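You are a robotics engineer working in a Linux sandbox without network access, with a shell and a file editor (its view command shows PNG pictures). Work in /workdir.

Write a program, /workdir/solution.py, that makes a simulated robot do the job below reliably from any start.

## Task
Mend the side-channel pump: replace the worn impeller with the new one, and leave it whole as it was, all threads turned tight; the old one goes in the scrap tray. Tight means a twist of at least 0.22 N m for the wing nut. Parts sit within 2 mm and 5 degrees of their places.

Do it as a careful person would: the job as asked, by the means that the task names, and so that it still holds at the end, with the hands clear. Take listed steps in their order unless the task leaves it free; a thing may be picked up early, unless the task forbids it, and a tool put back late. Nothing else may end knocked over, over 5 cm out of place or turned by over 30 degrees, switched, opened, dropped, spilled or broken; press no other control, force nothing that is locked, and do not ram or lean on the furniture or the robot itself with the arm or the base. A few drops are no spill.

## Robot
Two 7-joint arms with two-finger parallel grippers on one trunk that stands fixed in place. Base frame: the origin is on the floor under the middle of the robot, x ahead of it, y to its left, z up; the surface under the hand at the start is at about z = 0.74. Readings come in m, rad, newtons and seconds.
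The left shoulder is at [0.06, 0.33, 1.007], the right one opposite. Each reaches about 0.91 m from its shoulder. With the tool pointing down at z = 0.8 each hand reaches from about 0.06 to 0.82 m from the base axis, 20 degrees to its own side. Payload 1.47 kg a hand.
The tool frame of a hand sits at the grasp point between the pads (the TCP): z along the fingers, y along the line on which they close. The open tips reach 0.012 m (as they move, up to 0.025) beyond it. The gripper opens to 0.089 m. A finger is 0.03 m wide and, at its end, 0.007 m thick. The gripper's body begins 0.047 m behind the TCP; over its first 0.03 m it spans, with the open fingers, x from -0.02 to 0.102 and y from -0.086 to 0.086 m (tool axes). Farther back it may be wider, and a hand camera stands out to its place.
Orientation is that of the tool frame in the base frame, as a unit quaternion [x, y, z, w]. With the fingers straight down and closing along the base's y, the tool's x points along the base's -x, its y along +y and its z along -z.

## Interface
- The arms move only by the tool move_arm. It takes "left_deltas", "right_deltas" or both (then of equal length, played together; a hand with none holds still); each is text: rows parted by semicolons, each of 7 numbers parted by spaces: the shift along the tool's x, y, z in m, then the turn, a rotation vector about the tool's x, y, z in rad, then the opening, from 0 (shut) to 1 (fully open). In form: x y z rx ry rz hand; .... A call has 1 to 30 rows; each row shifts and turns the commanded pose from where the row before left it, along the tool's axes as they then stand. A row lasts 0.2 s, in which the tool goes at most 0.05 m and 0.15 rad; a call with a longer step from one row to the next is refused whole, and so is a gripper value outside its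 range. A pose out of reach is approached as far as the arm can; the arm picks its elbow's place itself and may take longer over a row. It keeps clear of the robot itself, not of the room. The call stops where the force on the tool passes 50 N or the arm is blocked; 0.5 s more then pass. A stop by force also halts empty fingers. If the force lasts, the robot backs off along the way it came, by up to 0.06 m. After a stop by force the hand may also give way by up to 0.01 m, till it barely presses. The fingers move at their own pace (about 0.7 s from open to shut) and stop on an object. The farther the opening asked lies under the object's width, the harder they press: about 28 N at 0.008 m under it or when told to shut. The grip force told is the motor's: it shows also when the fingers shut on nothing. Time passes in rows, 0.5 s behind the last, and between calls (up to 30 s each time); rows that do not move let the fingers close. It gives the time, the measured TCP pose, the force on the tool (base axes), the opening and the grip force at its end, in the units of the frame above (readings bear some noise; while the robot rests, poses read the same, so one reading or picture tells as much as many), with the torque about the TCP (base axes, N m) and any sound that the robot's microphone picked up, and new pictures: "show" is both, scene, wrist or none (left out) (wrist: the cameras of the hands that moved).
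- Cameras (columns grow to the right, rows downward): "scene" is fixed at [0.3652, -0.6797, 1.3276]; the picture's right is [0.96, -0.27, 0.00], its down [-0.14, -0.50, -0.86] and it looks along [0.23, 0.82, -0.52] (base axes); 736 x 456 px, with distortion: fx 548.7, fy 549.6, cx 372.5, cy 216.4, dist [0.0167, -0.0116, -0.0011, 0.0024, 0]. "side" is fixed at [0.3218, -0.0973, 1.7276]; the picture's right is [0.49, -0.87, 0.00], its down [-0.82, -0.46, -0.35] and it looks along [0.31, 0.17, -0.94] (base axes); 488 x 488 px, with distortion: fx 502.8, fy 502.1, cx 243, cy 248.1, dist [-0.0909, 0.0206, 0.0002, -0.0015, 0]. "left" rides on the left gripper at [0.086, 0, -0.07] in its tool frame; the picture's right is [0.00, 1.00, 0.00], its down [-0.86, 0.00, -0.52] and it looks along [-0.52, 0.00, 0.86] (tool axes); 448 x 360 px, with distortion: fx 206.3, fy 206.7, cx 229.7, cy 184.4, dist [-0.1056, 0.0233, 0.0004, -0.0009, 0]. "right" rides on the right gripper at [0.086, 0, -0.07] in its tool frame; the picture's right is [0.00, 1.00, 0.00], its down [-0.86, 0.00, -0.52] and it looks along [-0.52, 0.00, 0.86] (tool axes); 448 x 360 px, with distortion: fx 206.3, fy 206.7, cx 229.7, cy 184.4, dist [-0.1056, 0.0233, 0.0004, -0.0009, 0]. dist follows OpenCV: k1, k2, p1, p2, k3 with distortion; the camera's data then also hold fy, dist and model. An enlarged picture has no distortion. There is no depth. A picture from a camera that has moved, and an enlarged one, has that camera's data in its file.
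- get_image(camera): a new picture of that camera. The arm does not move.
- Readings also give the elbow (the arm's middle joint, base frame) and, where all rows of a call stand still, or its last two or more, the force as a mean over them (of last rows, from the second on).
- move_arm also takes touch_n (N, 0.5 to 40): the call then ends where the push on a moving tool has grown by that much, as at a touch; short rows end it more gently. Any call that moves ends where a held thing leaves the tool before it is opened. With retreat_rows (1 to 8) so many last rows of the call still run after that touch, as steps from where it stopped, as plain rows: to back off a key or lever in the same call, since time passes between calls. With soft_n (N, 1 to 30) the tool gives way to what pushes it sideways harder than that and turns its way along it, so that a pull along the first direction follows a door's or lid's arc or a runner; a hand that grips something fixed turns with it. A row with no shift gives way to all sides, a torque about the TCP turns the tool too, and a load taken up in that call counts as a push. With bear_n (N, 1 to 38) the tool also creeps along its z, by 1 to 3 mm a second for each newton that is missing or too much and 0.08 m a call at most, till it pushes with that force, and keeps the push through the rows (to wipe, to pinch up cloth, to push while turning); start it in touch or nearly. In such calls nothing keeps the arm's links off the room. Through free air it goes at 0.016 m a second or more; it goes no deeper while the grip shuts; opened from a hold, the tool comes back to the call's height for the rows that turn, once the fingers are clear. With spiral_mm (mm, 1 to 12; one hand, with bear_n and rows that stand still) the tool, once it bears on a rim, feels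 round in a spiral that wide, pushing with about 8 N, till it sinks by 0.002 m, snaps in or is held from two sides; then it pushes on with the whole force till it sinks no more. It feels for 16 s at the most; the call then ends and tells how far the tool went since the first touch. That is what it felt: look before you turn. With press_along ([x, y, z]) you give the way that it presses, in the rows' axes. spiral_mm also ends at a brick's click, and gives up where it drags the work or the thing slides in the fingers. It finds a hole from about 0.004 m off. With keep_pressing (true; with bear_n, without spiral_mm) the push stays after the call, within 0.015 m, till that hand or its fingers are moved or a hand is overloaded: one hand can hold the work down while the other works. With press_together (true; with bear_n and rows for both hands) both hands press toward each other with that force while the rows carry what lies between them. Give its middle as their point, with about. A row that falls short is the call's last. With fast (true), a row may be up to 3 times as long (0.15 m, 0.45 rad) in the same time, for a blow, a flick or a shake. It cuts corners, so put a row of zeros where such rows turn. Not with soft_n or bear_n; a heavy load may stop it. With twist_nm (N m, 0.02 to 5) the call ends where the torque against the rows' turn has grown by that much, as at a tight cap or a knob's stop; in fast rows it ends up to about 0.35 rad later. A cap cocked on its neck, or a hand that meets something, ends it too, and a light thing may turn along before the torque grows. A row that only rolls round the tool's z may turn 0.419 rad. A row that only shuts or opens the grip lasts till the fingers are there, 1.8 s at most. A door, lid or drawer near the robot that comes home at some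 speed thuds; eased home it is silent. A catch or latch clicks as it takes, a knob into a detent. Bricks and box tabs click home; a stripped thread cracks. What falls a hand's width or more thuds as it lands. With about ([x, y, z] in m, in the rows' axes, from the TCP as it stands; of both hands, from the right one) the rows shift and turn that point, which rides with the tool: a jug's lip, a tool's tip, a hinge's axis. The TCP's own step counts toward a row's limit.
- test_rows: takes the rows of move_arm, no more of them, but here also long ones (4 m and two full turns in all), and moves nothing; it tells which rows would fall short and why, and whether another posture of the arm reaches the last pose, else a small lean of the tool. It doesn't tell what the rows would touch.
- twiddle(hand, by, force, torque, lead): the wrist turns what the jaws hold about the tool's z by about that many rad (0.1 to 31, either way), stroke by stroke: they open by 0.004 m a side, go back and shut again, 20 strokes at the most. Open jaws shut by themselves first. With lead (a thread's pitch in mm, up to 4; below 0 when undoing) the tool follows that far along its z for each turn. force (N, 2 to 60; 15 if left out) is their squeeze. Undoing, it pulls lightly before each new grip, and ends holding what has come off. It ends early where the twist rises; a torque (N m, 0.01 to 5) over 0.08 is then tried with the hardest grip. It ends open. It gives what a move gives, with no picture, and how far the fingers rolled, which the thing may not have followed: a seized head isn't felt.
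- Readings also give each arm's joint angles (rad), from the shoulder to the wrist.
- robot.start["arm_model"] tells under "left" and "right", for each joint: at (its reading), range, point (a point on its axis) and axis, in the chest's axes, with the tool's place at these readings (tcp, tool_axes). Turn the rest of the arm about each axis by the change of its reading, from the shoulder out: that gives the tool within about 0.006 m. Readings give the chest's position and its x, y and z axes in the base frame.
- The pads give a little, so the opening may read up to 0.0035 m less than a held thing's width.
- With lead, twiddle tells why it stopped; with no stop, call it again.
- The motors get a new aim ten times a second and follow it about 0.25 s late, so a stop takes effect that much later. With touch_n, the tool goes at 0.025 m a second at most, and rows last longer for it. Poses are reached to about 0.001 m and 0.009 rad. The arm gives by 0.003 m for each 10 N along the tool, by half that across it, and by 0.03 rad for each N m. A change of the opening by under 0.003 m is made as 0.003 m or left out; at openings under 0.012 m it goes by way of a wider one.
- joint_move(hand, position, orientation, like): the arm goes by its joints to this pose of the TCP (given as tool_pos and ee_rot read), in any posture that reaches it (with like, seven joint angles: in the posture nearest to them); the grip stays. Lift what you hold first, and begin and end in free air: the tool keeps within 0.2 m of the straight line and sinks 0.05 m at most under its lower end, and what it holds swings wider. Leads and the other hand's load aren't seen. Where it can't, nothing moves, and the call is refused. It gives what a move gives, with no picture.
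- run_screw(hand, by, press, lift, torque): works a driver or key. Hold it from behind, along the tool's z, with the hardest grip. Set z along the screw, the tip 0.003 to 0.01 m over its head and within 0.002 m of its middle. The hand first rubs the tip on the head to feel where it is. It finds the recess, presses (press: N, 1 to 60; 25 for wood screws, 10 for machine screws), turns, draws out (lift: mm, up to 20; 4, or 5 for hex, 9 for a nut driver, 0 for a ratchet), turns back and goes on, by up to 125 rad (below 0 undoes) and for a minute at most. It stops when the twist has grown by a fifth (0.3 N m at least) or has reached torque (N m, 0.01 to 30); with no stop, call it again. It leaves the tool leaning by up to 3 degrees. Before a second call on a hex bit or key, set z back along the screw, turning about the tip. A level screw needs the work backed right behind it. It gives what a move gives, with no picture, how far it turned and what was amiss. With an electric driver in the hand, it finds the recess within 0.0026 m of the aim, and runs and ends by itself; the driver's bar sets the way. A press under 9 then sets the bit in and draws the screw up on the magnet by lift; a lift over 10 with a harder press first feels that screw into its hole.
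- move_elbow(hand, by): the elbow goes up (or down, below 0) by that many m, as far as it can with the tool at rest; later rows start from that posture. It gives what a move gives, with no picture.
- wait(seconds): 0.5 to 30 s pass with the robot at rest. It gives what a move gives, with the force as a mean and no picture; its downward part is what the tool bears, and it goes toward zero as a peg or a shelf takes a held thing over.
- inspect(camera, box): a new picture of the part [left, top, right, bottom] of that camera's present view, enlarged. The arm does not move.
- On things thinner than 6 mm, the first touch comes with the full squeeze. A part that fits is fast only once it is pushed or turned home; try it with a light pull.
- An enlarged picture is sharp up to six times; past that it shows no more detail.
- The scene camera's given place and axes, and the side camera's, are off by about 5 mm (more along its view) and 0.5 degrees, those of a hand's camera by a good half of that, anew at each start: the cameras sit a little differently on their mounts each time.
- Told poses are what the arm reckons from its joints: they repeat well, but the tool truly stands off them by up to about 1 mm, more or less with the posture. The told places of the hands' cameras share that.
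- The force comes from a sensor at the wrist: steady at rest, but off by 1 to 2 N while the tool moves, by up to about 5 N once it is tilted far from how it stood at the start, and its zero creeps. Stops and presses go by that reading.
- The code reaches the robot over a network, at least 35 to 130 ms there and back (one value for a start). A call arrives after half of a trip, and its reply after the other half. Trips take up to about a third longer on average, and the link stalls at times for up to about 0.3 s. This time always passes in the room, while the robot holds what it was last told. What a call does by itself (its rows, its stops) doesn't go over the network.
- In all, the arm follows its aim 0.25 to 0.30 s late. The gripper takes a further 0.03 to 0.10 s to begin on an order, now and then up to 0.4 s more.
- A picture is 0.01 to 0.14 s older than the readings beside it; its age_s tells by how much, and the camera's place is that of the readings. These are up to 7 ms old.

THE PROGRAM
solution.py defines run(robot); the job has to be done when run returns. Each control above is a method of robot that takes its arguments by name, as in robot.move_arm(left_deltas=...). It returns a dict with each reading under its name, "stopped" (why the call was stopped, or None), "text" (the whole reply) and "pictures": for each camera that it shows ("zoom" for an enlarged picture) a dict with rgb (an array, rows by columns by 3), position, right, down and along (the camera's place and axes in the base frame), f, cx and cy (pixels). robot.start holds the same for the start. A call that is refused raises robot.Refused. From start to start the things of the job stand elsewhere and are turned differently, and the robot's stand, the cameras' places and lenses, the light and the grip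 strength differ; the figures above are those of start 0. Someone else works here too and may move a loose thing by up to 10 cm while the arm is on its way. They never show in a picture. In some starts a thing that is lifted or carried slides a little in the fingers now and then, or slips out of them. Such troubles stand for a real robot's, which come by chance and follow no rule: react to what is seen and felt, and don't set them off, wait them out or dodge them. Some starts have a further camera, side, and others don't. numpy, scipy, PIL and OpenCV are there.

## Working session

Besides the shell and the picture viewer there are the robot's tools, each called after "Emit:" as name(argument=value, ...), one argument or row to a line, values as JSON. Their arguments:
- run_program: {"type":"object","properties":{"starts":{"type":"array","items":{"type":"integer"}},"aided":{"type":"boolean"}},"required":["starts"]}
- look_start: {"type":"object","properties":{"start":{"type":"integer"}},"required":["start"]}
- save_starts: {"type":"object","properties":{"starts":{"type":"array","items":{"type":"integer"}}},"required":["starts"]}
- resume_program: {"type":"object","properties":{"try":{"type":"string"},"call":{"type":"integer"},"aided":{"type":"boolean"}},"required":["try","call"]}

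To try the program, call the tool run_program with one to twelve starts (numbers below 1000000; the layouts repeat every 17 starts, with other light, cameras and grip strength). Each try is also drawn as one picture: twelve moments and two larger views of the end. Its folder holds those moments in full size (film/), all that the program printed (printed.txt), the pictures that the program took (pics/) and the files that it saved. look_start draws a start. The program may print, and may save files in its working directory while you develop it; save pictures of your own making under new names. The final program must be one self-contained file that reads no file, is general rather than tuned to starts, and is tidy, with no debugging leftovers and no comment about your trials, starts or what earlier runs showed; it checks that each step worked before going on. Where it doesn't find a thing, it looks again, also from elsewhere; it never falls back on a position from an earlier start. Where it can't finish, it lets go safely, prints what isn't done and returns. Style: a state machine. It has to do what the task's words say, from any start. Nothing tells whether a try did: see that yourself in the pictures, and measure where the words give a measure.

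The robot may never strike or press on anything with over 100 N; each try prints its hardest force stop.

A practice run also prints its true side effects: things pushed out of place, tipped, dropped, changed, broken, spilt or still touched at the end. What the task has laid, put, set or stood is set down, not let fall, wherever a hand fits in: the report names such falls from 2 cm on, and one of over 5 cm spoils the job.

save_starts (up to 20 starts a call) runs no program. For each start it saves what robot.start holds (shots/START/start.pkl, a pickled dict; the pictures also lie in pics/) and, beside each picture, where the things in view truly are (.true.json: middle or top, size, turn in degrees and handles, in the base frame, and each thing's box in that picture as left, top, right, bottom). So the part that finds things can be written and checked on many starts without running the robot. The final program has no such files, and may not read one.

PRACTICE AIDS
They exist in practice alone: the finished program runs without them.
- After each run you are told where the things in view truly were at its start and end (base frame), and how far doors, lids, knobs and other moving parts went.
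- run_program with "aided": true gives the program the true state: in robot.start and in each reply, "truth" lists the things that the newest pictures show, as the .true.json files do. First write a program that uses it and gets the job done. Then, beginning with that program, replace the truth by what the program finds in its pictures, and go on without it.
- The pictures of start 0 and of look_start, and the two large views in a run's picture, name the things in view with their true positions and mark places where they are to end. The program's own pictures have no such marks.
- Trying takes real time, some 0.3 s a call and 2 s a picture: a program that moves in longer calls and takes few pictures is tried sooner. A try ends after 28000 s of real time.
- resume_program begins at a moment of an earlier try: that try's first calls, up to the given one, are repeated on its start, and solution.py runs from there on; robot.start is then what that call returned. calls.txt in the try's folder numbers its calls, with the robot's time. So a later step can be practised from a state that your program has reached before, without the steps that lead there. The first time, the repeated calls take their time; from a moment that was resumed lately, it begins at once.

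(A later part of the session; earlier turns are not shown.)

Emit:
run_program(
  starts=[170,173,175,176,177,178,183,184,186],
  aided=true,
)

```text
start 170: the program ran to its end; ended at 649 s after 358 calls; force stops 0; side effects: none; picture: runs/021_start170/film.png
truly, at the start (base frame, m): new impeller middle [0.596, -0.045, 0.754], turned -140.0 degrees; port plate middle [0.62, 0.15, 0.793], turned -90.0 degrees; pump cover middle [0.62, 0.15, 0.808], turned -90.0 degrees; wing nut middle [0.62, 0.212, 0.818], turned -90.0 degrees; wing nut middle [0.62, 0.088, 0.818], turned -90.0 degrees; worn impeller middle [0.62, 0.15, 0.784], turned -90.0 degrees; scrap tray top [0.64, -0.2, 0.744], turned 90.0 degrees; scrap tray middle [0.64, -0.2, 0.757], turned -90.0 degrees
truly, at the end (base frame, m): new impeller middle [0.62, 0.15, 0.784], turned -150.0 degrees; port plate middle [0.619, 0.149, 0.793], turned -90.0 degrees; pump cover middle [0.62, 0.15, 0.808], turned -90.0 degrees; wing nut middle [0.62, 0.212, 0.818], turned 159.0 degrees; wing nut middle [0.62, 0.088, 0.818], turned -23.0 degrees; worn impeller middle [0.64, -0.202, 0.758], turned -147.0 degrees; scrap tray top [0.64, -0.2, 0.744], turned 90.0 degrees; scrap tray middle [0.64, -0.2, 0.757], turned -90.0 degrees; leaflet middle [0.865, 0.191, 0.873], turned -88.0 degrees; carton of drain cocks middle [0.975, -0.47, 0.77], turned -95.0 degrees
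en_nut n2 p[618.9 211.7 846.7] u200.2 l0.1 F[-0.3 -2.7 -0.1] Tz-0.07 w4.0 e6 j[0.2 0.5 0.1] 
    #333 615.6 l turn_tight<tighten_nut n1 p[618.9 211.8 846.7] u197.3 l0.0 F[-0.4 -2.8  0. ] Tz-0.01 w4.0 e7 j[0.2 0.5 0.1] 
    #334 617.0 l turn_tight<tighten_nut n4 p[619.  212.4 846.6] u164.9 l0.2 F[-0.6 -2.6 -0.1] Tz-0.01 w4.0 e16 j[0.1 0.5 0.2] 
    #335 619.1 l turn_tight<tighten_nut n4 p[619.4 212.8 846.5] u133.2 l0.3 F[ 1.1 -1.   0.1] Tz-0.02 w4.0 e26 j[-0.   0.5  0.3] 
    #336 621.3 l turn_tight<tighten_nut n4 p[619.8 213.1 846.5] u100.7 l0.1 F[ 1.7 -0.9 -2.2] Tz-0.05 w4.0 e38 j[-0.1  0.5  0.3] 
    #337 622.7 l turn_tight<tighten_nut n4 p[620.2 212.9 846.4] u66.0 l0.1 F[ 5.2 -2.5 -4.3] Tz0.0 w4.0 e49 j[-0.2  0.5  0.5] 
    #338 624.1 l turn_tight<tighten_nut n4 p[620.6 212.3 846.2] u35.2 l0.3 F[ 4.5 -2.6 -4.2] Tz0.04 w4.0 e64 j[-0.3  0.5  0.6] 
    #339 627.0 l set_jaws<turn_tight n1 p[620.2 211.9 844.3] u34.9 l0.3 F[ 0.33 -0.12 -0.2 ] Tz-0.05 w46.8 e65 j[-0.3  0.5  0.6] 
    #340 629.4 l reach_for<turn_tight n9 p[619.9 213.1 847.3] u215.1 l0.4 F[ 0.5 -0.1  0. ] Tz-0.05 w46.8 e3 j[0.2 0.5 0. ] 
    #341 630.8 l turn_tight<tighten_nut n2 p[620.  212.4 847.1] u214.9 l0.6 F[ 2.6 -2.6  0. ] Tz-0.03 w4.0 e4 j[0.2 0.5 0. ] 
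    #342 631.6 l turn_tight<tighten_nut n1 p[619.9 212.4 847.1] u212.4 l0.6 F[ 2.6 -2.9  0. ] Tz0.05 w4.0 e4 j[0.2 0.5 0. ] 
    #343 633.0 l turn_tight<tighten_nut n4 p[620.  212.2 847.1] u186.6 l0.4 F[ 3.4 -3.5  0. ] Tz0.39 w4.4 e12 j[0.1 0.5 0.1] 
     twist 4 0.173
    #348 638.2 l turn_tight<tighten_nut n2 p[619.9 212.1 847.2] u171.2 l0.6 F[ 3.1 -3.7  0.1] Tz0.65 w4.8 e16 j[0.1 0.5 0.2] 
     twist 4 0.445
    #353 643.7 l set_jaws<turn_tight n1 p[619.9 213.9 847. ] u169.5 l0.5 F[ 0.92 -0.84 -0.03] Tz-0.05 w46.8 e16 j[0.1 0.5 0.2] 
    #354 644.5 l travel<hover n1 p[618.8 213.7 876.3] u169.5 l0.5 F[ 0.1  0.3 -0.4] Tz-0.04 w46.8 e15 j[0.1 0.4 0.2] 
    #355 646.3 l travel<hover n6 p[619.3 214.8 877. ] u34.8 l0.5 F[ 0.6 -0.4 -0.1] Tz-0.04 w88.8 e54 j[-0.3  0.5  0.5] 
    #356 647.1 l travel<hover n1 p[620.1 212.5 877.2] u35.3 l0.3 F[ 0.5 -0.2  0.1] Tz-0.04 w88.8 e54 j[-0.2  0.5  0.5] 
   view 42 #357 left see_on_stud<tighten_nut j[-0.25  0.49  0.54  1.73 -0.29  1.01 -2.34]
     match v42 NUT_SHAPE [620.  212.7 808.4] y159.4 t0.1 = 0.79
a wing nut is tight at 0.49 N m
done: tighten the wing nuts
    #358 649.4 l travel<rest n7 p[579.7 479.4 970.2] u35.4 l0.5 F[ 0.1 -0.3  0.3] Tz-0.04 w88.8 e20 j[-0.6  0.2  0.4] 
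END 358 649.4 real 1014

start 173: the program ran to its end; ended at 654 s after 349 calls; force stops 0; side effects: none; picture: runs/021_start173/film.png
truly, at the start (base frame, m): new impeller middle [0.446, -0.013, 0.754], turned 156.0 degrees; port plate middle [0.62, 0.15, 0.793], turned -90.0 degrees; pump cover middle [0.62, 0.15, 0.808], turned -90.0 degrees; wing nut middle [0.62, 0.212, 0.818], turned -90.0 degrees; wing nut middle [0.62, 0.088, 0.818], turned -90.0 degrees; worn impeller middle [0.62, 0.15, 0.784], turned -90.0 degrees; scrap tray top [0.64, -0.2, 0.744], turned 90.0 degrees; scrap tray middle [0.64, -0.2, 0.757], turned -90.0 degrees
truly, at the end (base frame, m): new impeller middle [0.62, 0.15, 0.784], turned 149.0 degrees; port plate middle [0.62, 0.15, 0.793], turned -90.0 degrees; pump cover middle [0.62, 0.151, 0.808], turned -90.0 degrees; wing nut middle [0.62, 0.212, 0.818], turned 158.0 degrees; wing nut middle [0.62, 0.088, 0.818], turned -35.0 degrees; worn impeller middle [0.642, -0.203, 0.758], turned -154.0 degrees; scrap tray top [0.64, -0.2, 0.744], turned 90.0 degrees; scrap tray middle [0.64, -0.2, 0.757], turned -90.0 degrees; leaflet middle [0.845, 0.164, 0.873], turned -91.0 degrees; carton of drain cocks middle [0.975, -0.47, 0.77], turned -95.0 degrees
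9 l turn_tight<tighten_nut n2 p[620.6 212.5 846.4] u198.9 l0.3 F[-2.7  2.1  0.6] Tz0.0 w4.1 e6 j[0.2 0.5 0.1] 
    #324 618.7 l turn_tight<tighten_nut n1 p[620.6 212.5 846.4] u196.2 l0.3 F[-2.9  2.1  0.7] Tz0.03 w4.1 e7 j[0.1 0.5 0.1] 
    #325 621.0 l turn_tight<tighten_nut n4 p[620.5 212.2 846.3] u163.2 l0.2 F[-1.2  0.4  0.7] Tz0.01 w4.1 e18 j[0.1 0.5 0.2] 
    #326 623.3 l turn_tight<tighten_nut n4 p[620.2 211.7 846. ] u129.0 l0.3 F[ 0.  -0.2 -1.3] Tz0.0 w4.1 e29 j[-0.   0.5  0.3] 
    #327 624.8 l turn_tight<tighten_nut n4 p[619.9 211.6 845.9] u94.4 l0.1 F[-3.1 -0.9 -1.6] Tz0.04 w4.1 e40 j[-0.1  0.5  0.4] 
    #328 626.2 l turn_tight<tighten_nut n4 p[619.8 211.6 845.8] u62.5 l0.3 F[-4.7 -0.5 -1.3] Tz0.05 w4.1 e51 j[-0.2  0.5  0.5] 
    #329 627.7 l turn_tight<tighten_nut n4 p[619.6 212.  845.7] u31.5 l0.2 F[-6.   0.1 -0.4] Tz0.11 w4.1 e63 j[-0.3  0.5  0.6] 
    #330 630.6 l set_jaws<turn_tight n1 p[619.6 211.7 843.7] u31.4 l0.0 F[-1.31  0.21  0.25] Tz0.0 w47.3 e63 j[-0.3  0.5  0.6] 
    #331 633.0 l reach_for<turn_tight n9 p[620.5 211.3 846.5] u211.9 l0.3 F[-1.   0.2  0.2] Tz0.01 w47.3 e1 j[0.2 0.5 0. ] 
    #332 634.5 l turn_tight<tighten_nut n2 p[620.8 212.6 846.7] u211.3 l0.5 F[-1.8  1.7  0.8] Tz0.07 w4.1 e2 j[0.2 0.5 0. ] 
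    #333 635.3 l turn_tight<tighten_nut n1 p[620.8 212.5 846.6] u208.4 l0.3 F[-3.   2.2  1.1] Tz0.12 w4.1 e2 j[0.2 0.5 0. ] 
    #334 636.6 l turn_tight<tighten_nut n3 p[620.8 212.1 846.6] u183.7 l0.4 F[-3.4  1.1  2.6] Tz0.43 w4.4 e9 j[0.1 0.5 0.1] 
     twist 4 0.260
    #339 642.0 l turn_tight<tighten_nut n2 p[620.8 211.8 846.4] u170.1 l0.5 F[-2.7 -0.6  1.7] Tz0.7 w4.8 e14 j[0.1 0.5 0.1] 
     twist 4 0.487
    #344 647.6 l set_jaws<turn_tight n1 p[620.9 212.  846.4] u168.9 l0.4 F[-0.97  0.28  0.93] Tz0.01 w46.9 e14 j[0.1 0.5 0.1] 
    #345 648.5 l travel<hover n1 p[620.6 211.4 877.1] u169.0 l0.5 F[-1.1  0.3  0.8] Tz0.01 w46.9 e13 j[0.1 0.4 0.1] 
    #346 650.4 l travel<hover n6 p[621.  211.6 876.6] u34.9 l0.5 F[-0.9  0.3  0.8] Tz0.0 w88.7 e51 j[-0.2  0.5  0.5] 
    #347 651.2 l travel<hover n1 p[621.1 211.7 878.1] u35.1 l0.2 F[-1.   0.3  0.8] Tz0.0 w88.7 e52 j[-0.2  0.5  0.5] 
   view 40 #348 left see_on_stud<tighten_nut j[-0.24  0.48  0.52  1.72 -0.28  1.01 -2.35]
     match v40 NUT_SHAPE [620.2 212.  808.2] y158.5 t0.2 = 0.78
a wing nut is tight at 0.48 N m
done: tighten the wing nuts
    #349 653.8 l travel<rest n7 p[579.8 479.1 970.2] u34.9 l0.0 F[-1.2 -0.1  0.9] Tz0.02 w88.7 e20 j[-0.6  0.2  0.3] 
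END 349 653.8 real 1049

start 175: the program ran to its end; ended at 666 s after 378 calls; force stops 0; side effects: none; picture: runs/021_start175/film.png
truly, at the start (base frame, m): new impeller middle [0.647, -0.033, 0.754], turned -164.0 degrees; port plate middle [0.62, 0.15, 0.793], turned -90.0 degrees; pump cover middle [0.62, 0.15, 0.808], turned -90.0 degrees; wing nut middle [0.62, 0.212, 0.818], turned -90.0 degrees; wing nut middle [0.62, 0.088, 0.818], turned -90.0 degrees; worn impeller middle [0.62, 0.15, 0.784], turned -90.0 degrees; scrap tray top [0.64, -0.2, 0.744], turned 90.0 degrees; scrap tray middle [0.64, -0.2, 0.757], turned -90.0 degrees; leaflet middle [0.831, 0.05, 0.873], turned -95.0 degrees
truly, at the end (base frame, m): new impeller middle [0.62, 0.15, 0.784], turned -150.0 degrees; port plate middle [0.62, 0.15, 0.793], turned -90.0 degrees; pump cover middle [0.62, 0.15, 0.808], turned -90.0 degrees; wing nut middle [0.62, 0.212, 0.818], turned 162.0 degrees; wing nut middle [0.62, 0.088, 0.818], turned -37.0 degrees; worn impeller middle [0.642, -0.202, 0.758], turned -155.0 degrees; scrap tray top [0.64, -0.2, 0.744], turned 90.0 degrees; scrap tray middle [0.64, -0.2, 0.757], turned -90.0 degrees; carton of drain cocks middle [0.975, -0.47, 0.77], turned -95.0 degrees
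33.4 l turn_tight<tighten_nut n2 p[621.1 212.6 846.2] u199.8 l0.1 F[ 0.9 -0.7  0.7] Tz0.01 w4.0 e6 j[0.2 0.5 0.1] 
    #353 634.2 l turn_tight<tighten_nut n1 p[621.1 212.6 846.2] u197.1 l0.3 F[ 1.7 -1.6  0.7] Tz0.05 w4.0 e7 j[0.2 0.5 0.1] 
    #354 635.6 l turn_tight<tighten_nut n4 p[621.2 212.2 846.3] u167.0 l0.2 F[ 0.8 -1.9  0.8] Tz0.05 w4.0 e16 j[0.1 0.5 0.2] 
    #355 637.1 l turn_tight<tighten_nut n4 p[620.8 211.8 846.1] u136.4 l0.3 F[ 1.1 -2.2  0.7] Tz0.04 w4.0 e26 j[-0.   0.5  0.2] 
    #356 638.5 l turn_tight<tighten_nut n4 p[620.2 211.4 845.7] u105.6 l0.2 F[-1.3 -2.2  0.7] Tz0.05 w4.0 e36 j[-0.1  0.5  0.3] 
    #357 640.0 l turn_tight<tighten_nut n4 p[619.6 211.6 845.8] u75.3 l0.2 F[-0.4 -2.8  0.7] Tz0.05 w4.0 e46 j[-0.2  0.5  0.4] 
    #358 641.4 l turn_tight<tighten_nut n4 p[619.2 212.  845.7] u44.9 l0.2 F[-2.6 -1.4  0.7] Tz0.07 w4.0 e57 j[-0.2  0.5  0.5] 
    #359 642.6 l set_jaws<turn_tight n1 p[621.1 213.3 847.1] u44.9 l0.2 F[-0.25  0.44  0.65] Tz0.01 w46.4 e57 j[-0.2  0.5  0.5] 
    #360 645.0 l reach_for<turn_tight n9 p[620.8 212.4 846.9] u224.9 l0.3 F[0.4 0.7 0.7] Tz0.02 w46.4 e3 j[ 0.2  0.5 -0. ] 
    #361 646.4 l turn_tight<tighten_nut n2 p[622.  213.6 846.7] u224.6 l0.2 F[ 2.8 -0.4  0.9] Tz0.0 w4.0 e3 j[ 0.2  0.5 -0. ] 
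    #362 647.2 l turn_tight<tighten_nut n1 p[622.  213.5 846.7] u221.5 l0.2 F[ 2.6 -1.5  0.7] Tz0.08 w4.0 e2 j[ 0.2  0.5 -0. ] 
    #363 648.7 l turn_tight<tighten_nut n4 p[622.4 212.7 846.8] u192.6 l0.3 F[ 4.5 -2.7  0.7] Tz0.36 w4.3 e7 j[0.1 0.5 0.1] 
     twist 4 0.210
    #368 654.1 l turn_tight<tighten_nut n3 p[622.  211.8 846.8] u174.5 l0.4 F[ 5.  -3.   0.8] Tz0.67 w4.3 e13 j[0.1 0.5 0.1] 
     twist 4 0.475
    #373 659.5 l set_jaws<turn_tight n1 p[621.6 214.1 846.2] u173.0 l0.1 F[1.13 0.18 0.64] Tz0.01 w47.2 e13 j[0.1 0.5 0.1] 
    #374 660.5 l travel<hover n1 p[621.  213.7 877.4] u173.1 l0.1 F[0.5 0.8 0.8] Tz0.01 w47.2 e12 j[0.1 0.4 0.1] 
    #375 662.5 l travel<hover n7 p[621.4 215.  877.5] u34.5 l0.3 F[0.6 1.  1. ] Tz0.01 w88.9 e51 j[-0.2  0.5  0.5] 
    #376 663.3 l travel<hover n1 p[620.6 212.8 876.6] u35.5 l0.3 F[0.7 0.8 0.8] Tz0.01 w88.9 e52 j[-0.2  0.5  0.5] 
   view 54 #377 left see_on_stud<tighten_nut j[-0.24  0.48  0.52  1.73 -0.27  1.   -2.35]
     match v54 NUT_SHAPE [620.4 212.4 808.3] y162.9 t0.3 = 0.79
a wing nut is tight at 0.45 N m
done: tighten the wing nuts
    #378 665.6 l travel<rest n7 p[580.3 479.2 970.4] u35.3 l0.1 F[0.3 0.8 0.8] Tz0.02 w88.6 e20 j[-0.6  0.2  0.3] 
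END 378 665.6 real 1078

start 176: the program ran to its end; ended at 642 s after 345 calls; force stops 0; side effects: none; picture: runs/021_start176/film.png
truly, at the start (base frame, m): new impeller middle [0.628, -0.02, 0.754], turned 73.0 degrees; port plate middle [0.67, 0.15, 0.793], turned -90.0 degrees; pump cover middle [0.67, 0.15, 0.808], turned -90.0 degrees; wing nut middle [0.67, 0.212, 0.818], turned -90.0 degrees; wing nut middle [0.67, 0.088, 0.818], turned -90.0 degrees; worn impeller middle [0.67, 0.15, 0.784], turned -90.0 degrees; scrap tray top [0.69, -0.2, 0.744], turned 90.0 degrees; scrap tray middle [0.69, -0.2, 0.757], turned -90.0 degrees
truly, at the end (base frame, m): new impeller middle [0.67, 0.15, 0.784], turned 89.0 degrees; port plate middle [0.67, 0.15, 0.793], turned -90.0 degrees; pump cover middle [0.67, 0.15, 0.808], turned -90.0 degrees; wing nut middle [0.67, 0.212, 0.818], turned 165.0 degrees; wing nut middle [0.67, 0.088, 0.818], turned -37.0 degrees; worn impeller middle [0.687, -0.204, 0.758], turned -136.0 degrees; scrap tray top [0.69, -0.2, 0.744], turned 90.0 degrees; scrap tray middle [0.69, -0.2, 0.757], turned -90.0 degrees; leaflet middle [0.849, 0.26, 0.873], turned -90.0 degrees
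ighten_nut n2 p[670.8 212.6 847.1] u199.3 l0.1 F[ 2.8 -1.3 -0.5] Tz-0.03 w4.1 e1 j[ 0.2  0.6 -0. ] 
    #320 607.5 l turn_tight<tighten_nut n1 p[670.8 212.6 847.1] u196.5 l0.2 F[ 2.7 -1.5 -0.5] Tz0.04 w4.1 e2 j[0.2 0.6 0. ] 
    #321 609.0 l turn_tight<tighten_nut n4 p[670.7 211.9 847. ] u165.3 l0.2 F[ 0.8 -1.9 -0.6] Tz0.05 w4.1 e12 j[0.1 0.6 0.1] 
    #322 610.4 l turn_tight<tighten_nut n4 p[670.4 211.5 846.9] u135.0 l0.2 F[ 0.8 -2.2 -0.5] Tz0.05 w4.1 e24 j[0.  0.6 0.2] 
    #323 611.8 l turn_tight<tighten_nut n4 p[669.9 211.4 846.6] u104.6 l0.1 F[-0.7 -2.8 -0.5] Tz0.06 w4.1 e35 j[-0.   0.7  0.3] 
    #324 613.2 l turn_tight<tighten_nut n4 p[669.4 211.5 846.5] u75.4 l0.3 F[-1.  -3.1 -0.3] Tz0.05 w4.1 e46 j[-0.1  0.7  0.4] 
    #325 614.6 l turn_tight<tighten_nut n4 p[669.1 211.9 846.6] u44.9 l0.3 F[-0.9 -2.7 -0.7] Tz0.06 w4.1 e57 j[-0.2  0.7  0.5] 
    #326 615.8 l set_jaws<turn_tight n1 p[670.7 213.2 847.7] u44.8 l0.3 F[ 0.36 -0.1  -0.72] Tz0.03 w46.9 e57 j[-0.2  0.7  0.5] 
    #327 618.4 l reach_for<turn_tight n9 p[670.9 212.9 847.4] u224.8 l0.2 F[ 0.7  0.5 -0.4] Tz0.01 w46.9 e9 j[ 0.3  0.6 -0.1] 
    #328 619.9 l turn_tight<tighten_nut n2 p[671.5 213.6 846.2] u224.7 l0.4 F[ 2.   0.  -0.4] Tz0.03 w4.1 e11 j[ 0.3  0.6 -0.1] 
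    #329 620.7 l turn_tight<tighten_nut n1 p[671.6 213.6 846.2] u221.7 l0.4 F[ 0.6 -0.3 -0.7] Tz0.07 w4.1 e10 j[ 0.2  0.6 -0.1] 
    #330 622.1 l turn_tight<tighten_nut n4 p[671.7 212.3 845.9] u193.0 l0.4 F[ 4.3 -1.7 -0.6] Tz0.38 w4.4 e2 j[0.2 0.6 0. ] 
     twist 4 0.215
    #335 627.6 l turn_tight<tighten_nut n3 p[671.6 211.9 846. ] u176.0 l0.3 F[ 3.4 -3.1 -0.7] Tz0.65 w4.4 e8 j[0.1 0.6 0.1] 
     twist 4 0.443
    #340 633.9 l set_jaws<turn_tight n1 p[671.5 212.2 846.1] u175.8 l0.4 F[ 0.66  0.3  -0.54] Tz0.02 w47.3 e8 j[0.1 0.6 0.1] 
    #341 635.5 l travel<hover n1 p[670.5 213.2 876.2] u174.7 l0.2 F[ 1.1  0.7 -0.2] Tz0.01 w47.3 e8 j[0.1 0.6 0.1] 
    #342 638.3 l travel<hover n7 p[670.7 213.6 877.6] u35.2 l0.4 F[ 0.8  0.6 -0.3] Tz0.02 w88.7 e55 j[-0.2  0.7  0.5] 
    #343 639.1 l travel<hover n1 p[671.4 212.4 876.5] u34.8 l0.1 F[ 0.8  0.4 -0.4] Tz0.03 w88.7 e56 j[-0.2  0.7  0.5] 
   view 40 #344 left see_on_stud<tighten_nut j[-0.18  0.66  0.51  1.46 -0.34  1.11 -2.34]
     match v40 NUT_SHAPE [669.9 212.4 808.7] y164.8 t0.4 = 0.83
a wing nut is tight at 0.43 N m
done: tighten the wing nuts
    #345 641.5 l travel<rest n7 p[579.7 479.6 971.4] u35.0 l0.1 F[ 0.3  0.7 -0.8] Tz0.02 w88.7 e22 j[-0.6  0.3  0.4] 
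END 345 641.5 real 1005

start 177: the program ran to its end; ended at 734 s after 377 calls; force stops 0; side effects: none; picture: runs/021_start177/film.png
truly, at the start (base frame, m): new impeller middle [0.675, -0.002, 0.754], turned 115.0 degrees; port plate middle [0.62, 0.15, 0.793], turned -90.0 degrees; pump cover middle [0.62, 0.15, 0.808], turned -90.0 degrees; wing nut middle [0.62, 0.212, 0.818], turned -90.0 degrees; wing nut middle [0.62, 0.088, 0.818], turned -90.0 degrees; worn impeller middle [0.62, 0.15, 0.784], turned -90.0 degrees; scrap tray top [0.64, -0.2, 0.744], turned 90.0 degrees; scrap tray middle [0.64, -0.2, 0.757], turned -90.0 degrees
truly, at the end (base frame, m): new impeller middle [0.62, 0.151, 0.784], turned 90.0 degrees; port plate middle [0.62, 0.151, 0.793], turned -90.0 degrees; pump cover middle [0.62, 0.151, 0.808], turned -90.0 degrees; wing nut middle [0.62, 0.212, 0.818], turned -19.0 degrees; wing nut middle [0.62, 0.088, 0.818], turned -39.0 degrees; worn impeller middle [0.639, -0.2, 0.758], turned -147.0 degrees; scrap tray top [0.64, -0.2, 0.744], turned 90.0 degrees; scrap tray middle [0.64, -0.2, 0.757], turned -90.0 degrees; carton of drain cocks middle [0.975, -0.47, 0.77], turned -95.0 degrees
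turn_tight<tighten_nut n2 p[618.1 212.3 846.1] u199.2 l0.0 F[-1.7 -0.7  0.3] Tz0.0 w4.0 e9 j[0.1 0.5 0.1] 
    #352 699.3 l turn_tight<tighten_nut n1 p[618.  212.4 846.1] u196.5 l0.0 F[ 0.8 -0.7 -2. ] Tz0.03 w4.0 e9 j[0.1 0.5 0.1] 
    #353 700.7 l turn_tight<tighten_nut n4 p[618.2 213.4 845.9] u164.1 l0.2 F[-1.3  2.6 -2.2] Tz0.04 w4.0 e19 j[0.  0.5 0.2] 
    #354 702.1 l turn_tight<tighten_nut n4 p[618.8 214.2 846.1] u133.1 l0.5 F[ 1.3  3.3 -3.2] Tz0.04 w4.0 e28 j[-0.   0.5  0.3] 
    #355 703.5 l turn_tight<tighten_nut n4 p[619.9 214.2 846. ] u102.0 l0.3 F[ 3.2  2.4 -4.6] Tz0.04 w4.0 e38 j[-0.1  0.5  0.4] 
    #356 705.1 l turn_tight<tighten_nut n4 p[620.7 214.  845.9] u70.7 l0.5 F[ 4.4  2.6 -4.4] Tz0.05 w4.0 e49 j[-0.2  0.5  0.5] 
    #357 706.6 l turn_tight<tighten_nut n4 p[621.4 213.6 845.8] u40.7 l0.3 F[ 6.1  0.7 -6. ] Tz0.07 w4.0 e61 j[-0.3  0.5  0.5] 
    #358 709.4 l set_jaws<turn_tight n1 p[620.7 214.  844.3] u40.7 l0.1 F[-0.33 -0.13 -0.1 ] Tz0.0 w46.8 e61 j[-0.3  0.5  0.5] 
    #359 711.8 l reach_for<turn_tight n9 p[617.9 212.  847.1] u221.0 l0.3 F[-0.6 -0.1 -0.2] Tz0.0 w46.8 e0 j[ 0.2  0.5 -0. ] 
    #360 714.0 l turn_tight<tighten_nut n2 p[619.3 212.3 846.5] u220.8 l0.3 F[0.4 0.  0.3] Tz0.0 w4.0 e1 j[0.2 0.5 0. ] 
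    #361 714.8 l turn_tight<tighten_nut n1 p[619.3 212.3 846.5] u217.8 l0.3 F[-0.3 -0.2  0.1] Tz0.07 w4.0 e2 j[0.2 0.5 0. ] 
    #362 716.2 l turn_tight<tighten_nut n4 p[619.3 212.6 846.4] u189.8 l0.2 F[-2.8  1.   0.1] Tz0.38 w4.4 e10 j[0.1 0.5 0.1] 
     twist 4 0.208
    #367 721.9 l turn_tight<tighten_nut n3 p[619.4 212.8 846.6] u172.8 l0.0 F[-1.   2.4 -0.1] Tz0.7 w4.8 e15 j[0.1 0.5 0.1] 
     twist 4 0.460
    #372 727.9 l set_jaws<turn_tight n1 p[619.4 212.8 846.2] u172.5 l0.4 F[-0.47  0.23 -0.27] Tz0.01 w46.8 e15 j[0.1 0.5 0.1] 
    #373 728.7 l travel<hover n1 p[618.4 212.4 877.9] u171.7 l0.1 F[-0.1  0.1 -0.3] Tz-0.01 w46.8 e14 j[0.1 0.4 0.1] 
    #374 731.3 l travel<hover n6 p[619.  212.2 878.5] u35.1 l0.4 F[-0.1  0.  -0.2] Tz0.0 w88.8 e53 j[-0.2  0.5  0.5] 
    #375 732.1 l travel<hover n1 p[619.1 212.1 876.3] u35.2 l0.3 F[-0.1 -0.1  0.1] Tz0.01 w88.8 e52 j[-0.2  0.5  0.5] 
   view 52 #376 left see_on_stud<tighten_nut j[-0.24  0.48  0.53  1.74 -0.29  1.   -2.34]
     match v52 NUT_SHAPE [618.7 212.6 809.1] y160.9 t0.4 = 0.80
a wing nut is tight at 0.46 N m
done: tighten the wing nuts
    #377 734.3 l travel<rest n7 p[581.1 479.7 970.3] u34.9 l0.3 F[-0.5 -0.4  0.1] Tz-0.01 w88.8 e21 j[-0.6  0.3  0.4] 
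END 377 734.3 real 1134

start 178: the program ran to its end; ended at 650 s after 346 calls; force stops 0; side effects: none; picture: runs/021_start178/film.png
truly, at the start (base frame, m): new impeller middle [0.569, -0.047, 0.754], turned 81.0 degrees; port plate middle [0.62, 0.15, 0.793], turned -90.0 degrees; pump cover middle [0.62, 0.15, 0.808], turned -90.0 degrees; wing nut middle [0.62, 0.212, 0.818], turned -90.0 degrees; wing nut middle [0.62, 0.088, 0.818], turned -90.0 degrees; worn impeller middle [0.62, 0.15, 0.784], turned -90.0 degrees; scrap tray top [0.64, -0.2, 0.744], turned 90.0 degrees; scrap tray middle [0.64, -0.2, 0.757], turned -90.0 degrees
truly, at the end (base frame, m): new impeller middle [0.62, 0.15, 0.784], turned 90.0 degrees; port plate middle [0.62, 0.15, 0.793], turned -90.0 degrees; pump cover middle [0.62, 0.15, 0.808], turned -90.0 degrees; wing nut middle [0.62, 0.212, 0.818], turned 155.0 degrees; wing nut middle [0.62, 0.088, 0.818], turned -42.0 degrees; worn impeller middle [0.64, -0.199, 0.758], turned -155.0 degrees; scrap tray top [0.64, -0.2, 0.744], turned 90.0 degrees; scrap tray middle [0.64, -0.2, 0.757], turned -90.0 degrees; carton of drain cocks middle [0.975, -0.47, 0.77], turned -95.0 degrees
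urn_tight<tighten_nut n2 p[618.5 212.3 846. ] u199.0 l0.3 F[ 1.2 -0.2 -0.3] Tz0.04 w4.1 e6 j[0.2 0.5 0.1] 
    #321 616.8 l turn_tight<tighten_nut n1 p[618.5 212.3 846. ] u196.0 l0.3 F[ 0.3 -0.6 -0.1] Tz0.04 w4.1 e7 j[0.1 0.5 0.1] 
    #322 618.2 l turn_tight<tighten_nut n4 p[618.9 213.3 846.2] u163.9 l0.4 F[-0.7  1.7  0.1] Tz0.01 w4.1 e17 j[0.1 0.5 0.2] 
    #323 619.7 l turn_tight<tighten_nut n4 p[619.3 213.7 846.1] u129.5 l0.5 F[ 1.8  2.3 -0.2] Tz0.05 w4.1 e28 j[-0.   0.5  0.3] 
    #324 621.3 l turn_tight<tighten_nut n4 p[620.2 214.1 845.9] u98.4 l0.4 F[ 3.2  2.3 -0.3] Tz0.05 w4.1 e37 j[-0.1  0.5  0.4] 
    #325 622.8 l turn_tight<tighten_nut n4 p[621.  213.8 845.7] u67.1 l0.5 F[ 4.7  1.5 -0.3] Tz0.02 w4.1 e49 j[-0.2  0.5  0.4] 
    #326 624.2 l turn_tight<tighten_nut n4 p[621.3 213.3 845.6] u33.9 l0.5 F[ 6.5  1.3 -0.3] Tz0.07 w4.1 e61 j[-0.3  0.5  0.6] 
    #327 625.9 l set_jaws<turn_tight n1 p[620.8 213.3 845.8] u33.8 l0.5 F[-0.08  0.02 -0.5 ] Tz0.01 w46.9 e61 j[-0.3  0.5  0.6] 
    #328 628.4 l reach_for<turn_tight n9 p[619.2 212.8 847.2] u214.4 l0.4 F[-0.1 -0.4 -0.2] Tz0.0 w46.9 e0 j[0.2 0.5 0. ] 
    #329 629.8 l turn_tight<tighten_nut n2 p[618.6 212.  845.6] u213.8 l0.3 F[ 0.6 -0.4 -0.3] Tz0.0 w4.1 e1 j[0.2 0.5 0. ] 
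    #330 630.7 l turn_tight<tighten_nut n1 p[618.6 212.  845.6] u211.2 l0.3 F[-0.2 -0.3  0. ] Tz0.08 w4.1 e2 j[0.2 0.5 0. ] 
    #331 632.1 l turn_tight<tighten_nut n4 p[618.3 213.  845.5] u183.5 l0.4 F[-1.7  1.5  0.5] Tz0.37 w4.4 e10 j[0.1 0.5 0.1] 
     twist 4 0.207
    #336 637.9 l turn_tight<tighten_nut n3 p[618.5 213.5 845.5] u166.7 l0.3 F[-2.3  3.3  0.3] Tz0.67 w4.8 e15 j[0.1 0.5 0.1] 
     twist 4 0.505
    #341 644.1 l set_jaws<turn_tight n1 p[618.4 213.2 845.7] u166.3 l0.5 F[-0.09 -0.04 -0.37] Tz0.01 w46.9 e15 j[0.1 0.5 0.1] 
    #342 644.9 l travel<hover n1 p[618.4 211.6 876.7] u165.8 l0.1 F[ 0.2  0.1 -0.7] Tz0.01 w46.9 e14 j[0.1 0.4 0.2] 
    #343 646.8 l travel<hover n6 p[618.6 211.3 876.5] u34.1 l0.1 F[ 0.3 -0.4 -0.6] Tz0.01 w88.7 e52 j[-0.2  0.5  0.5] 
    #344 647.6 l travel<hover n1 p[618.5 212.7 876.5] u35.5 l0.1 F[ 0.3 -0.4 -0.1] Tz0.01 w88.7 e52 j[-0.2  0.5  0.5] 
   view 40 #345 left see_on_stud<tighten_nut j[-0.24  0.48  0.52  1.74 -0.28  1.   -2.34]
     match v40 NUT_SHAPE [619.1 211.6 808.2] y155.0 t0.1 = 0.82
a wing nut is tight at 0.51 N m
done: tighten the wing nuts
    #346 650.1 l travel<rest n7 p[580.2 479.9 970.4] u35.4 l0.3 F[ 0.3 -0.2 -0.5] Tz0.01 w88.7 e19 j[-0.6  0.2  0.3] 
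END 346 650.1 real 1016

start 183: the program ran to its end; ended at 699 s after 375 calls; force stops 0; side effects: none; picture: runs/021_start183/film.png
truly, at the start (base frame, m): new impeller middle [0.504, 0.106, 0.754], turned 136.0 degrees; port plate middle [0.62, 0.25, 0.793], turned -90.0 degrees; pump cover middle [0.62, 0.25, 0.808], turned -90.0 degrees; wing nut middle [0.62, 0.312, 0.818], turned -90.0 degrees; wing nut middle [0.62, 0.188, 0.818], turned -90.0 degrees; worn impeller middle [0.62, 0.25, 0.784], turned -90.0 degrees; scrap tray top [0.64, -0.1, 0.744], turned 90.0 degrees; scrap tray middle [0.64, -0.1, 0.757], turned -90.0 degrees
truly, at the end (base frame, m): new impeller middle [0.62, 0.25, 0.784], turned 149.0 degrees; port plate middle [0.62, 0.25, 0.793], turned -90.0 degrees; pump cover middle [0.62, 0.25, 0.808], turned -90.0 degrees; wing nut middle [0.62, 0.312, 0.818], turned 165.0 degrees; wing nut middle [0.62, 0.188, 0.818], turned 153.0 degrees; worn impeller middle [0.641, -0.1, 0.758], turned -137.0 degrees; scrap tray top [0.64, -0.1, 0.744], turned 90.0 degrees; leaflet middle [0.849, 0.275, 0.873], turned -103.0 degrees; scrap tray middle [0.64, -0.1, 0.757], turned -90.0 degrees
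1 845.3] u196.7 l0.1 F[ 0.1  0.9 -0.6] Tz0.03 w3.9 e10 j[-0.1  0.4  0.1] 
    #346 663.2 l turn_tight<tighten_nut n4 p[618.9 312.3 845.1] u164.1 l0.2 F[-1.7  2.6 -0.3] Tz0.03 w3.9 e18 j[-0.1  0.4  0.2] 
    #347 664.7 l turn_tight<tighten_nut n4 p[618.9 312.5 845. ] u131.1 l0.3 F[ 1.   3.4 -0.8] Tz0.04 w3.9 e27 j[-0.2  0.4  0.3] 
    #348 666.1 l turn_tight<tighten_nut n4 p[619.2 312.6 844.8] u99.2 l0.2 F[ 3.1  2.9 -0.7] Tz0.03 w3.9 e37 j[-0.3  0.5  0.4] 
    #349 667.6 l turn_tight<tighten_nut n4 p[619.5 312.5 844.5] u66.8 l0.2 F[ 2.9  3.1 -0.9] Tz0.04 w3.9 e48 j[-0.4  0.5  0.5] 
    #350 669.1 l turn_tight<tighten_nut n4 p[619.7 312.3 844.4] u34.6 l0.2 F[ 3.2  2.2 -0.8] Tz0.08 w3.9 e59 j[-0.5  0.5  0.6] 
    #351 670.8 l set_jaws<turn_tight n1 p[619.3 312.2 844.5] u34.6 l0.2 F[-0.25  0.6  -0.72] Tz0.0 w46.7 e59 j[-0.5  0.5  0.6] 
    #352 673.2 l reach_for<turn_tight n9 p[618.9 312.4 845.6] u214.8 l0.0 F[ 0.   0.4 -0.9] Tz0.01 w46.7 e1 j[0.  0.4 0. ] 
    #353 674.7 l turn_tight<tighten_nut n2 p[618.5 311.5 845.2] u214.7 l0.1 F[-1.2  2.3 -0.2] Tz0.02 w3.9 e1 j[0.  0.4 0. ] 
    #354 675.5 l turn_tight<tighten_nut n1 p[618.4 311.5 845.2] u211.9 l0.3 F[-1.1  2.9 -0.6] Tz0.1 w3.9 e2 j[0.  0.4 0. ] 
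    #355 677.0 l turn_tight<tighten_nut n4 p[618.3 312.  845.1] u185.4 l0.2 F[-4.1  3.4  0.9] Tz0.43 w4.4 e10 j[-0.   0.4  0.1] 
     twist 4 0.245
    #360 682.5 l turn_tight<tighten_nut n2 p[618.1 312.3 845. ] u170.6 l0.3 F[-4.6  3.5  1.3] Tz0.67 w4.4 e13 j[-0.1  0.4  0.1] 
     twist 4 0.425
    #365 688.0 l turn_tight<tighten_nut n1 p[618.2 312.4 845. ] u166.7 l0.3 F[-0.6  2.7 -0.9] Tz0.68 w4.8 e14 j[-0.1  0.4  0.1] 
     twist 4 0.562
    #370 693.7 l set_jaws<turn_tight n1 p[619.3 310.9 845.4] u165.5 l0.3 F[-0.31  1.11 -1.11] Tz0.0 w46.7 e15 j[-0.1  0.4  0.1] 
    #371 694.5 l travel<hover n1 p[618.5 310.6 877. ] u165.6 l0.4 F[-0.3  0.2 -0.6] Tz0.0 w46.7 e14 j[-0.1  0.4  0.2] 
    #372 696.4 l travel<hover n6 p[618.8 310.8 876.7] u34.5 l0.3 F[-0.1  0.5 -0.6] Tz0.0 w88.8 e46 j[-0.4  0.4  0.5] 
    #373 697.3 l travel<hover n1 p[618.9 311.4 876.8] u35.3 l0.4 F[-0.5  0.3 -1.1] Tz0.0 w88.8 e46 j[-0.4  0.4  0.5] 
   view 46 #374 left see_on_stud<tighten_nut j[-0.41  0.43  0.5   1.8  -0.24  0.96 -2.37]
     match v46 NUT_SHAPE [618.1 311.9 808.4] y165.7 t0.4 = 0.81
a wing nut is tight at 0.55 N m
done: tighten the wing nuts
    #375 699.3 l travel<rest n5 p[579.1 479.9 971.6] u35.3 l0.1 F[-0.3  0.7 -0.4] Tz0.0 w88.8 e22 j[-0.6  0.2  0.4] 
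END 375 699.3 real 1095

start 184: the program ran to its end; ended at 666 s after 360 calls; force stops 0; side effects: none; picture: runs/021_start184/film.png
truly, at the start (base frame, m): new impeller middle [0.609, 0.062, 0.754], turned -98.0 degrees; port plate middle [0.72, 0.2, 0.793], turned -90.0 degrees; pump cover middle [0.72, 0.2, 0.808], turned -90.0 degrees; wing nut middle [0.72, 0.262, 0.818], turned -90.0 degrees; wing nut middle [0.72, 0.138, 0.818], turned -90.0 degrees; worn impeller middle [0.72, 0.2, 0.784], turned -90.0 degrees; scrap tray top [0.74, -0.15, 0.744], turned 90.0 degrees
truly, at the end (base frame, m): new impeller middle [0.72, 0.2, 0.784], turned -90.0 degrees; port plate middle [0.72, 0.201, 0.793], turned -90.0 degrees; pump cover middle [0.721, 0.2, 0.808], turned -90.0 degrees; wing nut middle [0.72, 0.262, 0.818], turned 166.0 degrees; wing nut middle [0.72, 0.138, 0.818], turned -27.0 degrees; worn impeller middle [0.742, -0.149, 0.758], turned -129.0 degrees; scrap tray top [0.74, -0.15, 0.744], turned 90.0 degrees; leaflet middle [0.943, 0.313, 0.873], turned -97.0 degrees; scrap tray middle [0.74, -0.15, 0.757], turned -90.0 degrees
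p[720.3 263.3 846. ] u200.0 l0.1 F[ 2.4 -2.7 -0.6] Tz0.01 w4.2 e20 j[-0.   0.8  0.2] 
    #335 633.7 l turn_tight<tighten_nut n1 p[720.3 263.4 846. ] u197.0 l0.3 F[ 4.1 -2.4 -0.5] Tz0.04 w4.2 e21 j[-0.   0.8  0.2] 
    #336 635.1 l turn_tight<tighten_nut n4 p[720.3 263.3 845.9] u164.5 l0.3 F[ 2.3 -3.  -0.4] Tz0.04 w4.2 e32 j[-0.1  0.8  0.3] 
    #337 636.5 l turn_tight<tighten_nut n4 p[720.3 263.2 845.7] u131.5 l0.3 F[ 3.2 -3.5 -0.4] Tz0.06 w4.2 e41 j[-0.1  0.8  0.4] 
    #338 637.9 l turn_tight<tighten_nut n4 p[720.1 263.2 845.6] u100.4 l0.0 F[ 2.4 -3.4 -0.4] Tz0.05 w4.2 e51 j[-0.2  0.8  0.5] 
    #339 639.3 l turn_tight<tighten_nut n4 p[720.  263.2 845.5] u68.8 l0.2 F[ 2.1 -3.2 -0.5] Tz0.05 w4.2 e60 j[-0.2  0.9  0.6] 
    #340 640.7 l turn_tight<tighten_nut n4 p[720.2 263.4 845.3] u37.0 l0.2 F[ 1.1 -3.  -0.4] Tz0.09 w4.2 e69 j[-0.3  0.9  0.6] 
    #341 641.9 l set_jaws<turn_tight n1 p[719.8 265.4 847.3] u36.3 l0.2 F[ 0.22 -0.82 -1.01] Tz0.01 w47.1 e69 j[-0.3  0.9  0.6] 
    #342 644.3 l reach_for<turn_tight n9 p[719.9 264.7 847.1] u217.1 l0.1 F[-0.2 -0.2 -0.3] Tz0.02 w47.1 e11 j[0.  0.8 0.1] 
    #343 645.7 l turn_tight<tighten_nut n2 p[720.7 264.  846.6] u216.9 l0.4 F[ 3.3 -1.4 -0.7] Tz0.03 w4.2 e11 j[0.  0.8 0.1] 
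    #344 646.5 l turn_tight<tighten_nut n1 p[720.7 264.  846.6] u213.9 l0.5 F[ 3.3 -2.3 -0.4] Tz0.11 w4.2 e12 j[0.  0.8 0.1] 
    #345 647.9 l turn_tight<tighten_nut n4 p[720.9 263.5 846.6] u187.7 l0.4 F[ 2.9 -2.4 -0.5] Tz0.39 w4.6 e20 j[-0.   0.8  0.2] 
     twist 4 0.237
    #350 653.1 l turn_tight<tighten_nut n2 p[721.1 263.3 846.3] u171.8 l0.4 F[ 2.7 -2.8 -0.5] Tz0.66 w4.9 e26 j[-0.1  0.8  0.2] 
     twist 4 0.513
    #355 659.3 l set_jaws<turn_tight n1 p[721.  263.7 846.3] u171.3 l0.5 F[ 0.03 -0.3  -0.61] Tz0.02 w46.7 e26 j[-0.1  0.8  0.2] 
    #356 660.3 l travel<hover n1 p[720.5 265.2 877.6] u170.1 l0.4 F[ 0.5 -0.3 -0.4] Tz0.02 w46.7 e25 j[-0.1  0.8  0.2] 
    #357 662.1 l travel<hover n6 p[719.9 265.2 877. ] u35.0 l0.3 F[0.5 0.5 0.1] Tz0.02 w88.5 e62 j[-0.3  0.9  0.6] 
    #358 662.9 l travel<hover n1 p[720.6 264.1 877.5] u35.4 l0.3 F[-0.3 -0.4 -0.9] Tz0.03 w88.5 e62 j[-0.3  0.9  0.6] 
   view 44 #359 left see_on_stud<tighten_nut j[-0.27  0.86  0.62  1.16 -0.48  1.26 -2.3 ]
     match v44 NUT_SHAPE [720.2 263.5 807.9] y165.9 t0.4 = 0.81
a wing nut is tight at 0.49 N m
done: tighten the wing nuts
    #360 665.9 l travel<rest n7 p[580.9 480.3 969. ] u35.0 l0.1 F[ 0.3 -0.1 -0.7] Tz0.0 w88.5 e42 j[-0.9  0.3  0.7] 
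END 360 665.9 real 1071

start 186: the program ran to its end; ended at 639 s after 346 calls; force stops 0; side effects: none; picture: runs/021_start186/film.png
truly, at the start (base frame, m): new impeller middle [0.478, 0.011, 0.754], turned 66.0 degrees; port plate middle [0.62, 0.05, 0.793], turned -90.0 degrees; pump cover middle [0.62, 0.05, 0.808], turned -90.0 degrees; wing nut middle [0.62, 0.112, 0.818], turned -90.0 degrees; wing nut middle [0.62, -0.012, 0.818], turned -90.0 degrees; worn impeller middle [0.62, 0.05, 0.784], turned -90.0 degrees; scrap tray top [0.635, -0.16, 0.744], turned 0.0 degrees; scrap tray middle [0.635, -0.16, 0.757], turned 180.0 degrees
truly, at the end (base frame, m): new impeller middle [0.62, 0.05, 0.784], turned 90.0 degrees; port plate middle [0.62, 0.051, 0.793], turned -90.0 degrees; pump cover middle [0.621, 0.05, 0.808], turned -90.0 degrees; wing nut middle [0.62, 0.112, 0.818], turned -27.0 degrees; wing nut middle [0.62, -0.012, 0.818], turned -31.0 degrees; worn impeller middle [0.636, -0.159, 0.758], turned -128.0 degrees; scrap tray top [0.635, -0.16, 0.744], turned 0.0 degrees; scrap tray middle [0.635, -0.16, 0.757], turned 180.0 degrees
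0 603.9 l turn_tight<tighten_nut n2 p[619.8 112.5 847.5] u199.9 l0.3 F[1.1 0.  0.2] Tz-0.02 w3.9 e9 j[0.3 0.6 0.1] 
    #321 604.7 l turn_tight<tighten_nut n1 p[619.8 112.5 847.5] u197.0 l0.3 F[0.5 0.2 0.2] Tz0.03 w3.9 e10 j[0.3 0.6 0.1] 
    #322 606.1 l turn_tight<tighten_nut n4 p[620.  112.7 847.4] u165.0 l0.2 F[0.8 0.4 0.1] Tz-0.01 w3.9 e21 j[0.2 0.6 0.2] 
    #323 607.5 l turn_tight<tighten_nut n4 p[620.2 112.8 847.3] u130.5 l0.1 F[0.9 0.2 0.2] Tz0.02 w3.9 e33 j[0.1 0.6 0.3] 
    #324 608.9 l turn_tight<tighten_nut n4 p[620.2 112.7 847.4] u97.8 l0.2 F[ 0.9 -0.7  0.2] Tz0.02 w3.9 e45 j[0.1 0.6 0.4] 
    #325 610.3 l turn_tight<tighten_nut n4 p[620.4 112.6 847.3] u65.3 l0.1 F[ 0.7 -0.2  0. ] Tz0.0 w3.9 e57 j[-0.   0.6  0.5] 
    #326 611.7 l turn_tight<tighten_nut n4 p[620.4 112.4 847.2] u30.5 l0.2 F[ 3.5 -1.9  0.1] Tz0.12 w3.9 e71 j[-0.1  0.6  0.6] 
    #327 612.9 l set_jaws<turn_tight n1 p[619.7 112.9 847.2] u30.8 l0.1 F[ 1.42 -0.57 -0.22] Tz-0.01 w47.1 e71 j[-0.1  0.6  0.6] 
    #328 615.4 l reach_for<turn_tight n9 p[620.  112.4 848.1] u210.3 l0.3 F[ 0.7 -0.9  0.3] Tz0.01 w47.1 e5 j[0.3 0.6 0. ] 
    #329 616.8 l turn_tight<tighten_nut n2 p[619.9 112.2 845.9] u210.7 l0.1 F[ 0.7 -3.1 -0.1] Tz-0.01 w3.9 e4 j[0.3 0.6 0. ] 
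    #330 617.6 l turn_tight<tighten_nut n1 p[619.8 112.3 845.9] u207.8 l0.0 F[-0.1 -3.1  0.2] Tz0.17 w3.9 e5 j[0.3 0.6 0. ] 
    #331 619.0 l turn_tight<tighten_nut n3 p[619.8 112.3 845.8] u187.1 l0.0 F[ 1.9 -2.9 -0.3] Tz0.47 w4.5 e12 j[0.3 0.6 0.1] 
     twist 4 0.268
    #336 624.2 l turn_tight<tighten_nut n2 p[619.8 112.4 845.8] u174.2 l0.1 F[ 1.7 -3.4  0.3] Tz0.69 w4.5 e17 j[0.2 0.6 0.1] 
     twist 4 0.453
    #341 629.6 l set_jaws<turn_tight n1 p[619.8 113.3 845.7] u172.9 l0.2 F[ 0.72 -0.7   0.08] Tz-0.01 w46.8 e17 j[0.2 0.6 0.2] 
    #342 631.2 l travel<hover n1 p[619.9 114.6 876. ] u172.8 l0.2 F[ 0.8 -0.3  0.2] Tz0.0 w46.8 e16 j[0.2 0.5 0.2] 
    #343 634.0 l travel<hover n7 p[619.7 113.7 876.8] u35.0 l0.3 F[ 0.7 -0.3 -0.1] Tz0.0 w88.8 e62 j[-0.1  0.6  0.6] 
    #344 634.8 l travel<hover n1 p[620.  113.2 877.6] u35.2 l0.5 F[ 0.9 -0.1  0.5] Tz-0.01 w88.8 e62 j[-0.1  0.6  0.6] 
   view 41 #345 left see_on_stud<tighten_nut j[-0.08  0.6   0.57  1.57 -0.35  1.08 -2.32]
     match v41 NUT_SHAPE [619.2 112.8 808.4] y153.0 t0.3 = 0.83
a wing nut is tight at 0.44 N m
done: tighten the wing nuts
    #346 638.7 l travel<rest n9 p[581.3 478.9 969.6] u35.1 l0.1 F[ 1.  -0.4 -0.2] Tz-0.01 w88.8 e20 j[-0.6  0.3  0.4] 
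END 346 638.7 real 1022
```

```bash
cd /workdir; for s in 170 173 175 176 177 178 183 184 186; do echo "--- $s"; grep -E "trouble|thud|tight at|not done|SIGHT.*False" runs/021_start$s/printed.txt | cut -c1-200; done
```

```text
--- 170
trouble: the port plate slipped out of the fingers
      ! 156 move_arm ['heard: thud', 'stopped in row 4 (right hand): the held thing left the tool']
trouble: the worn impeller slipped out of the fingers
a wing nut is tight at 0.56 N m
a wing nut is tight at 0.49 N m
--- 173
a wing nut is tight at 0.46 N m
a wing nut is tight at 0.48 N m
--- 175
trouble: the pictures of the pump don't agree
trouble: the pictures of the pump don't agree
a wing nut is tight at 0.61 N m
a wing nut is tight at 0.45 N m
--- 176
a wing nut is tight at 0.63 N m
a wing nut is tight at 0.43 N m
--- 177
trouble: the wing nut slipped out of the fingers
   SIGHT wing nut False [([0.62, 0.212, 0.825], -87.0, 0), ([0.48, 0.15, 0.75], -102.0, 0)]
trouble: the fingers didn't close on the cover
   SIGHT cover False [([0.387, 0.01, 0.759], -115.0, 0)]
a wing nut is tight at 0.60 N m
a wing nut is tight at 0.46 N m
--- 178
a wing nut is tight at 0.51 N m
a wing nut is tight at 0.51 N m
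--- 183
trouble: the port plate slipped out of the fingers
   SIGHT port plate False [([0.575, 0.271, 0.797], -137.0, 21)]
a wing nut is tight at 0.54 N m
a wing nut is tight at 0.55 N m
--- 184
trouble: the fingers didn't close on the worn impeller
   SIGHT worn impeller False [([0.515, 0.007, 0.754], -108.0, 0)]
a wing nut is tight at 0.56 N m
a wing nut is tight at 0.49 N m
--- 186
a wing nut is tight at 0.48 N m
a wing nut is tight at 0.44 N m
```

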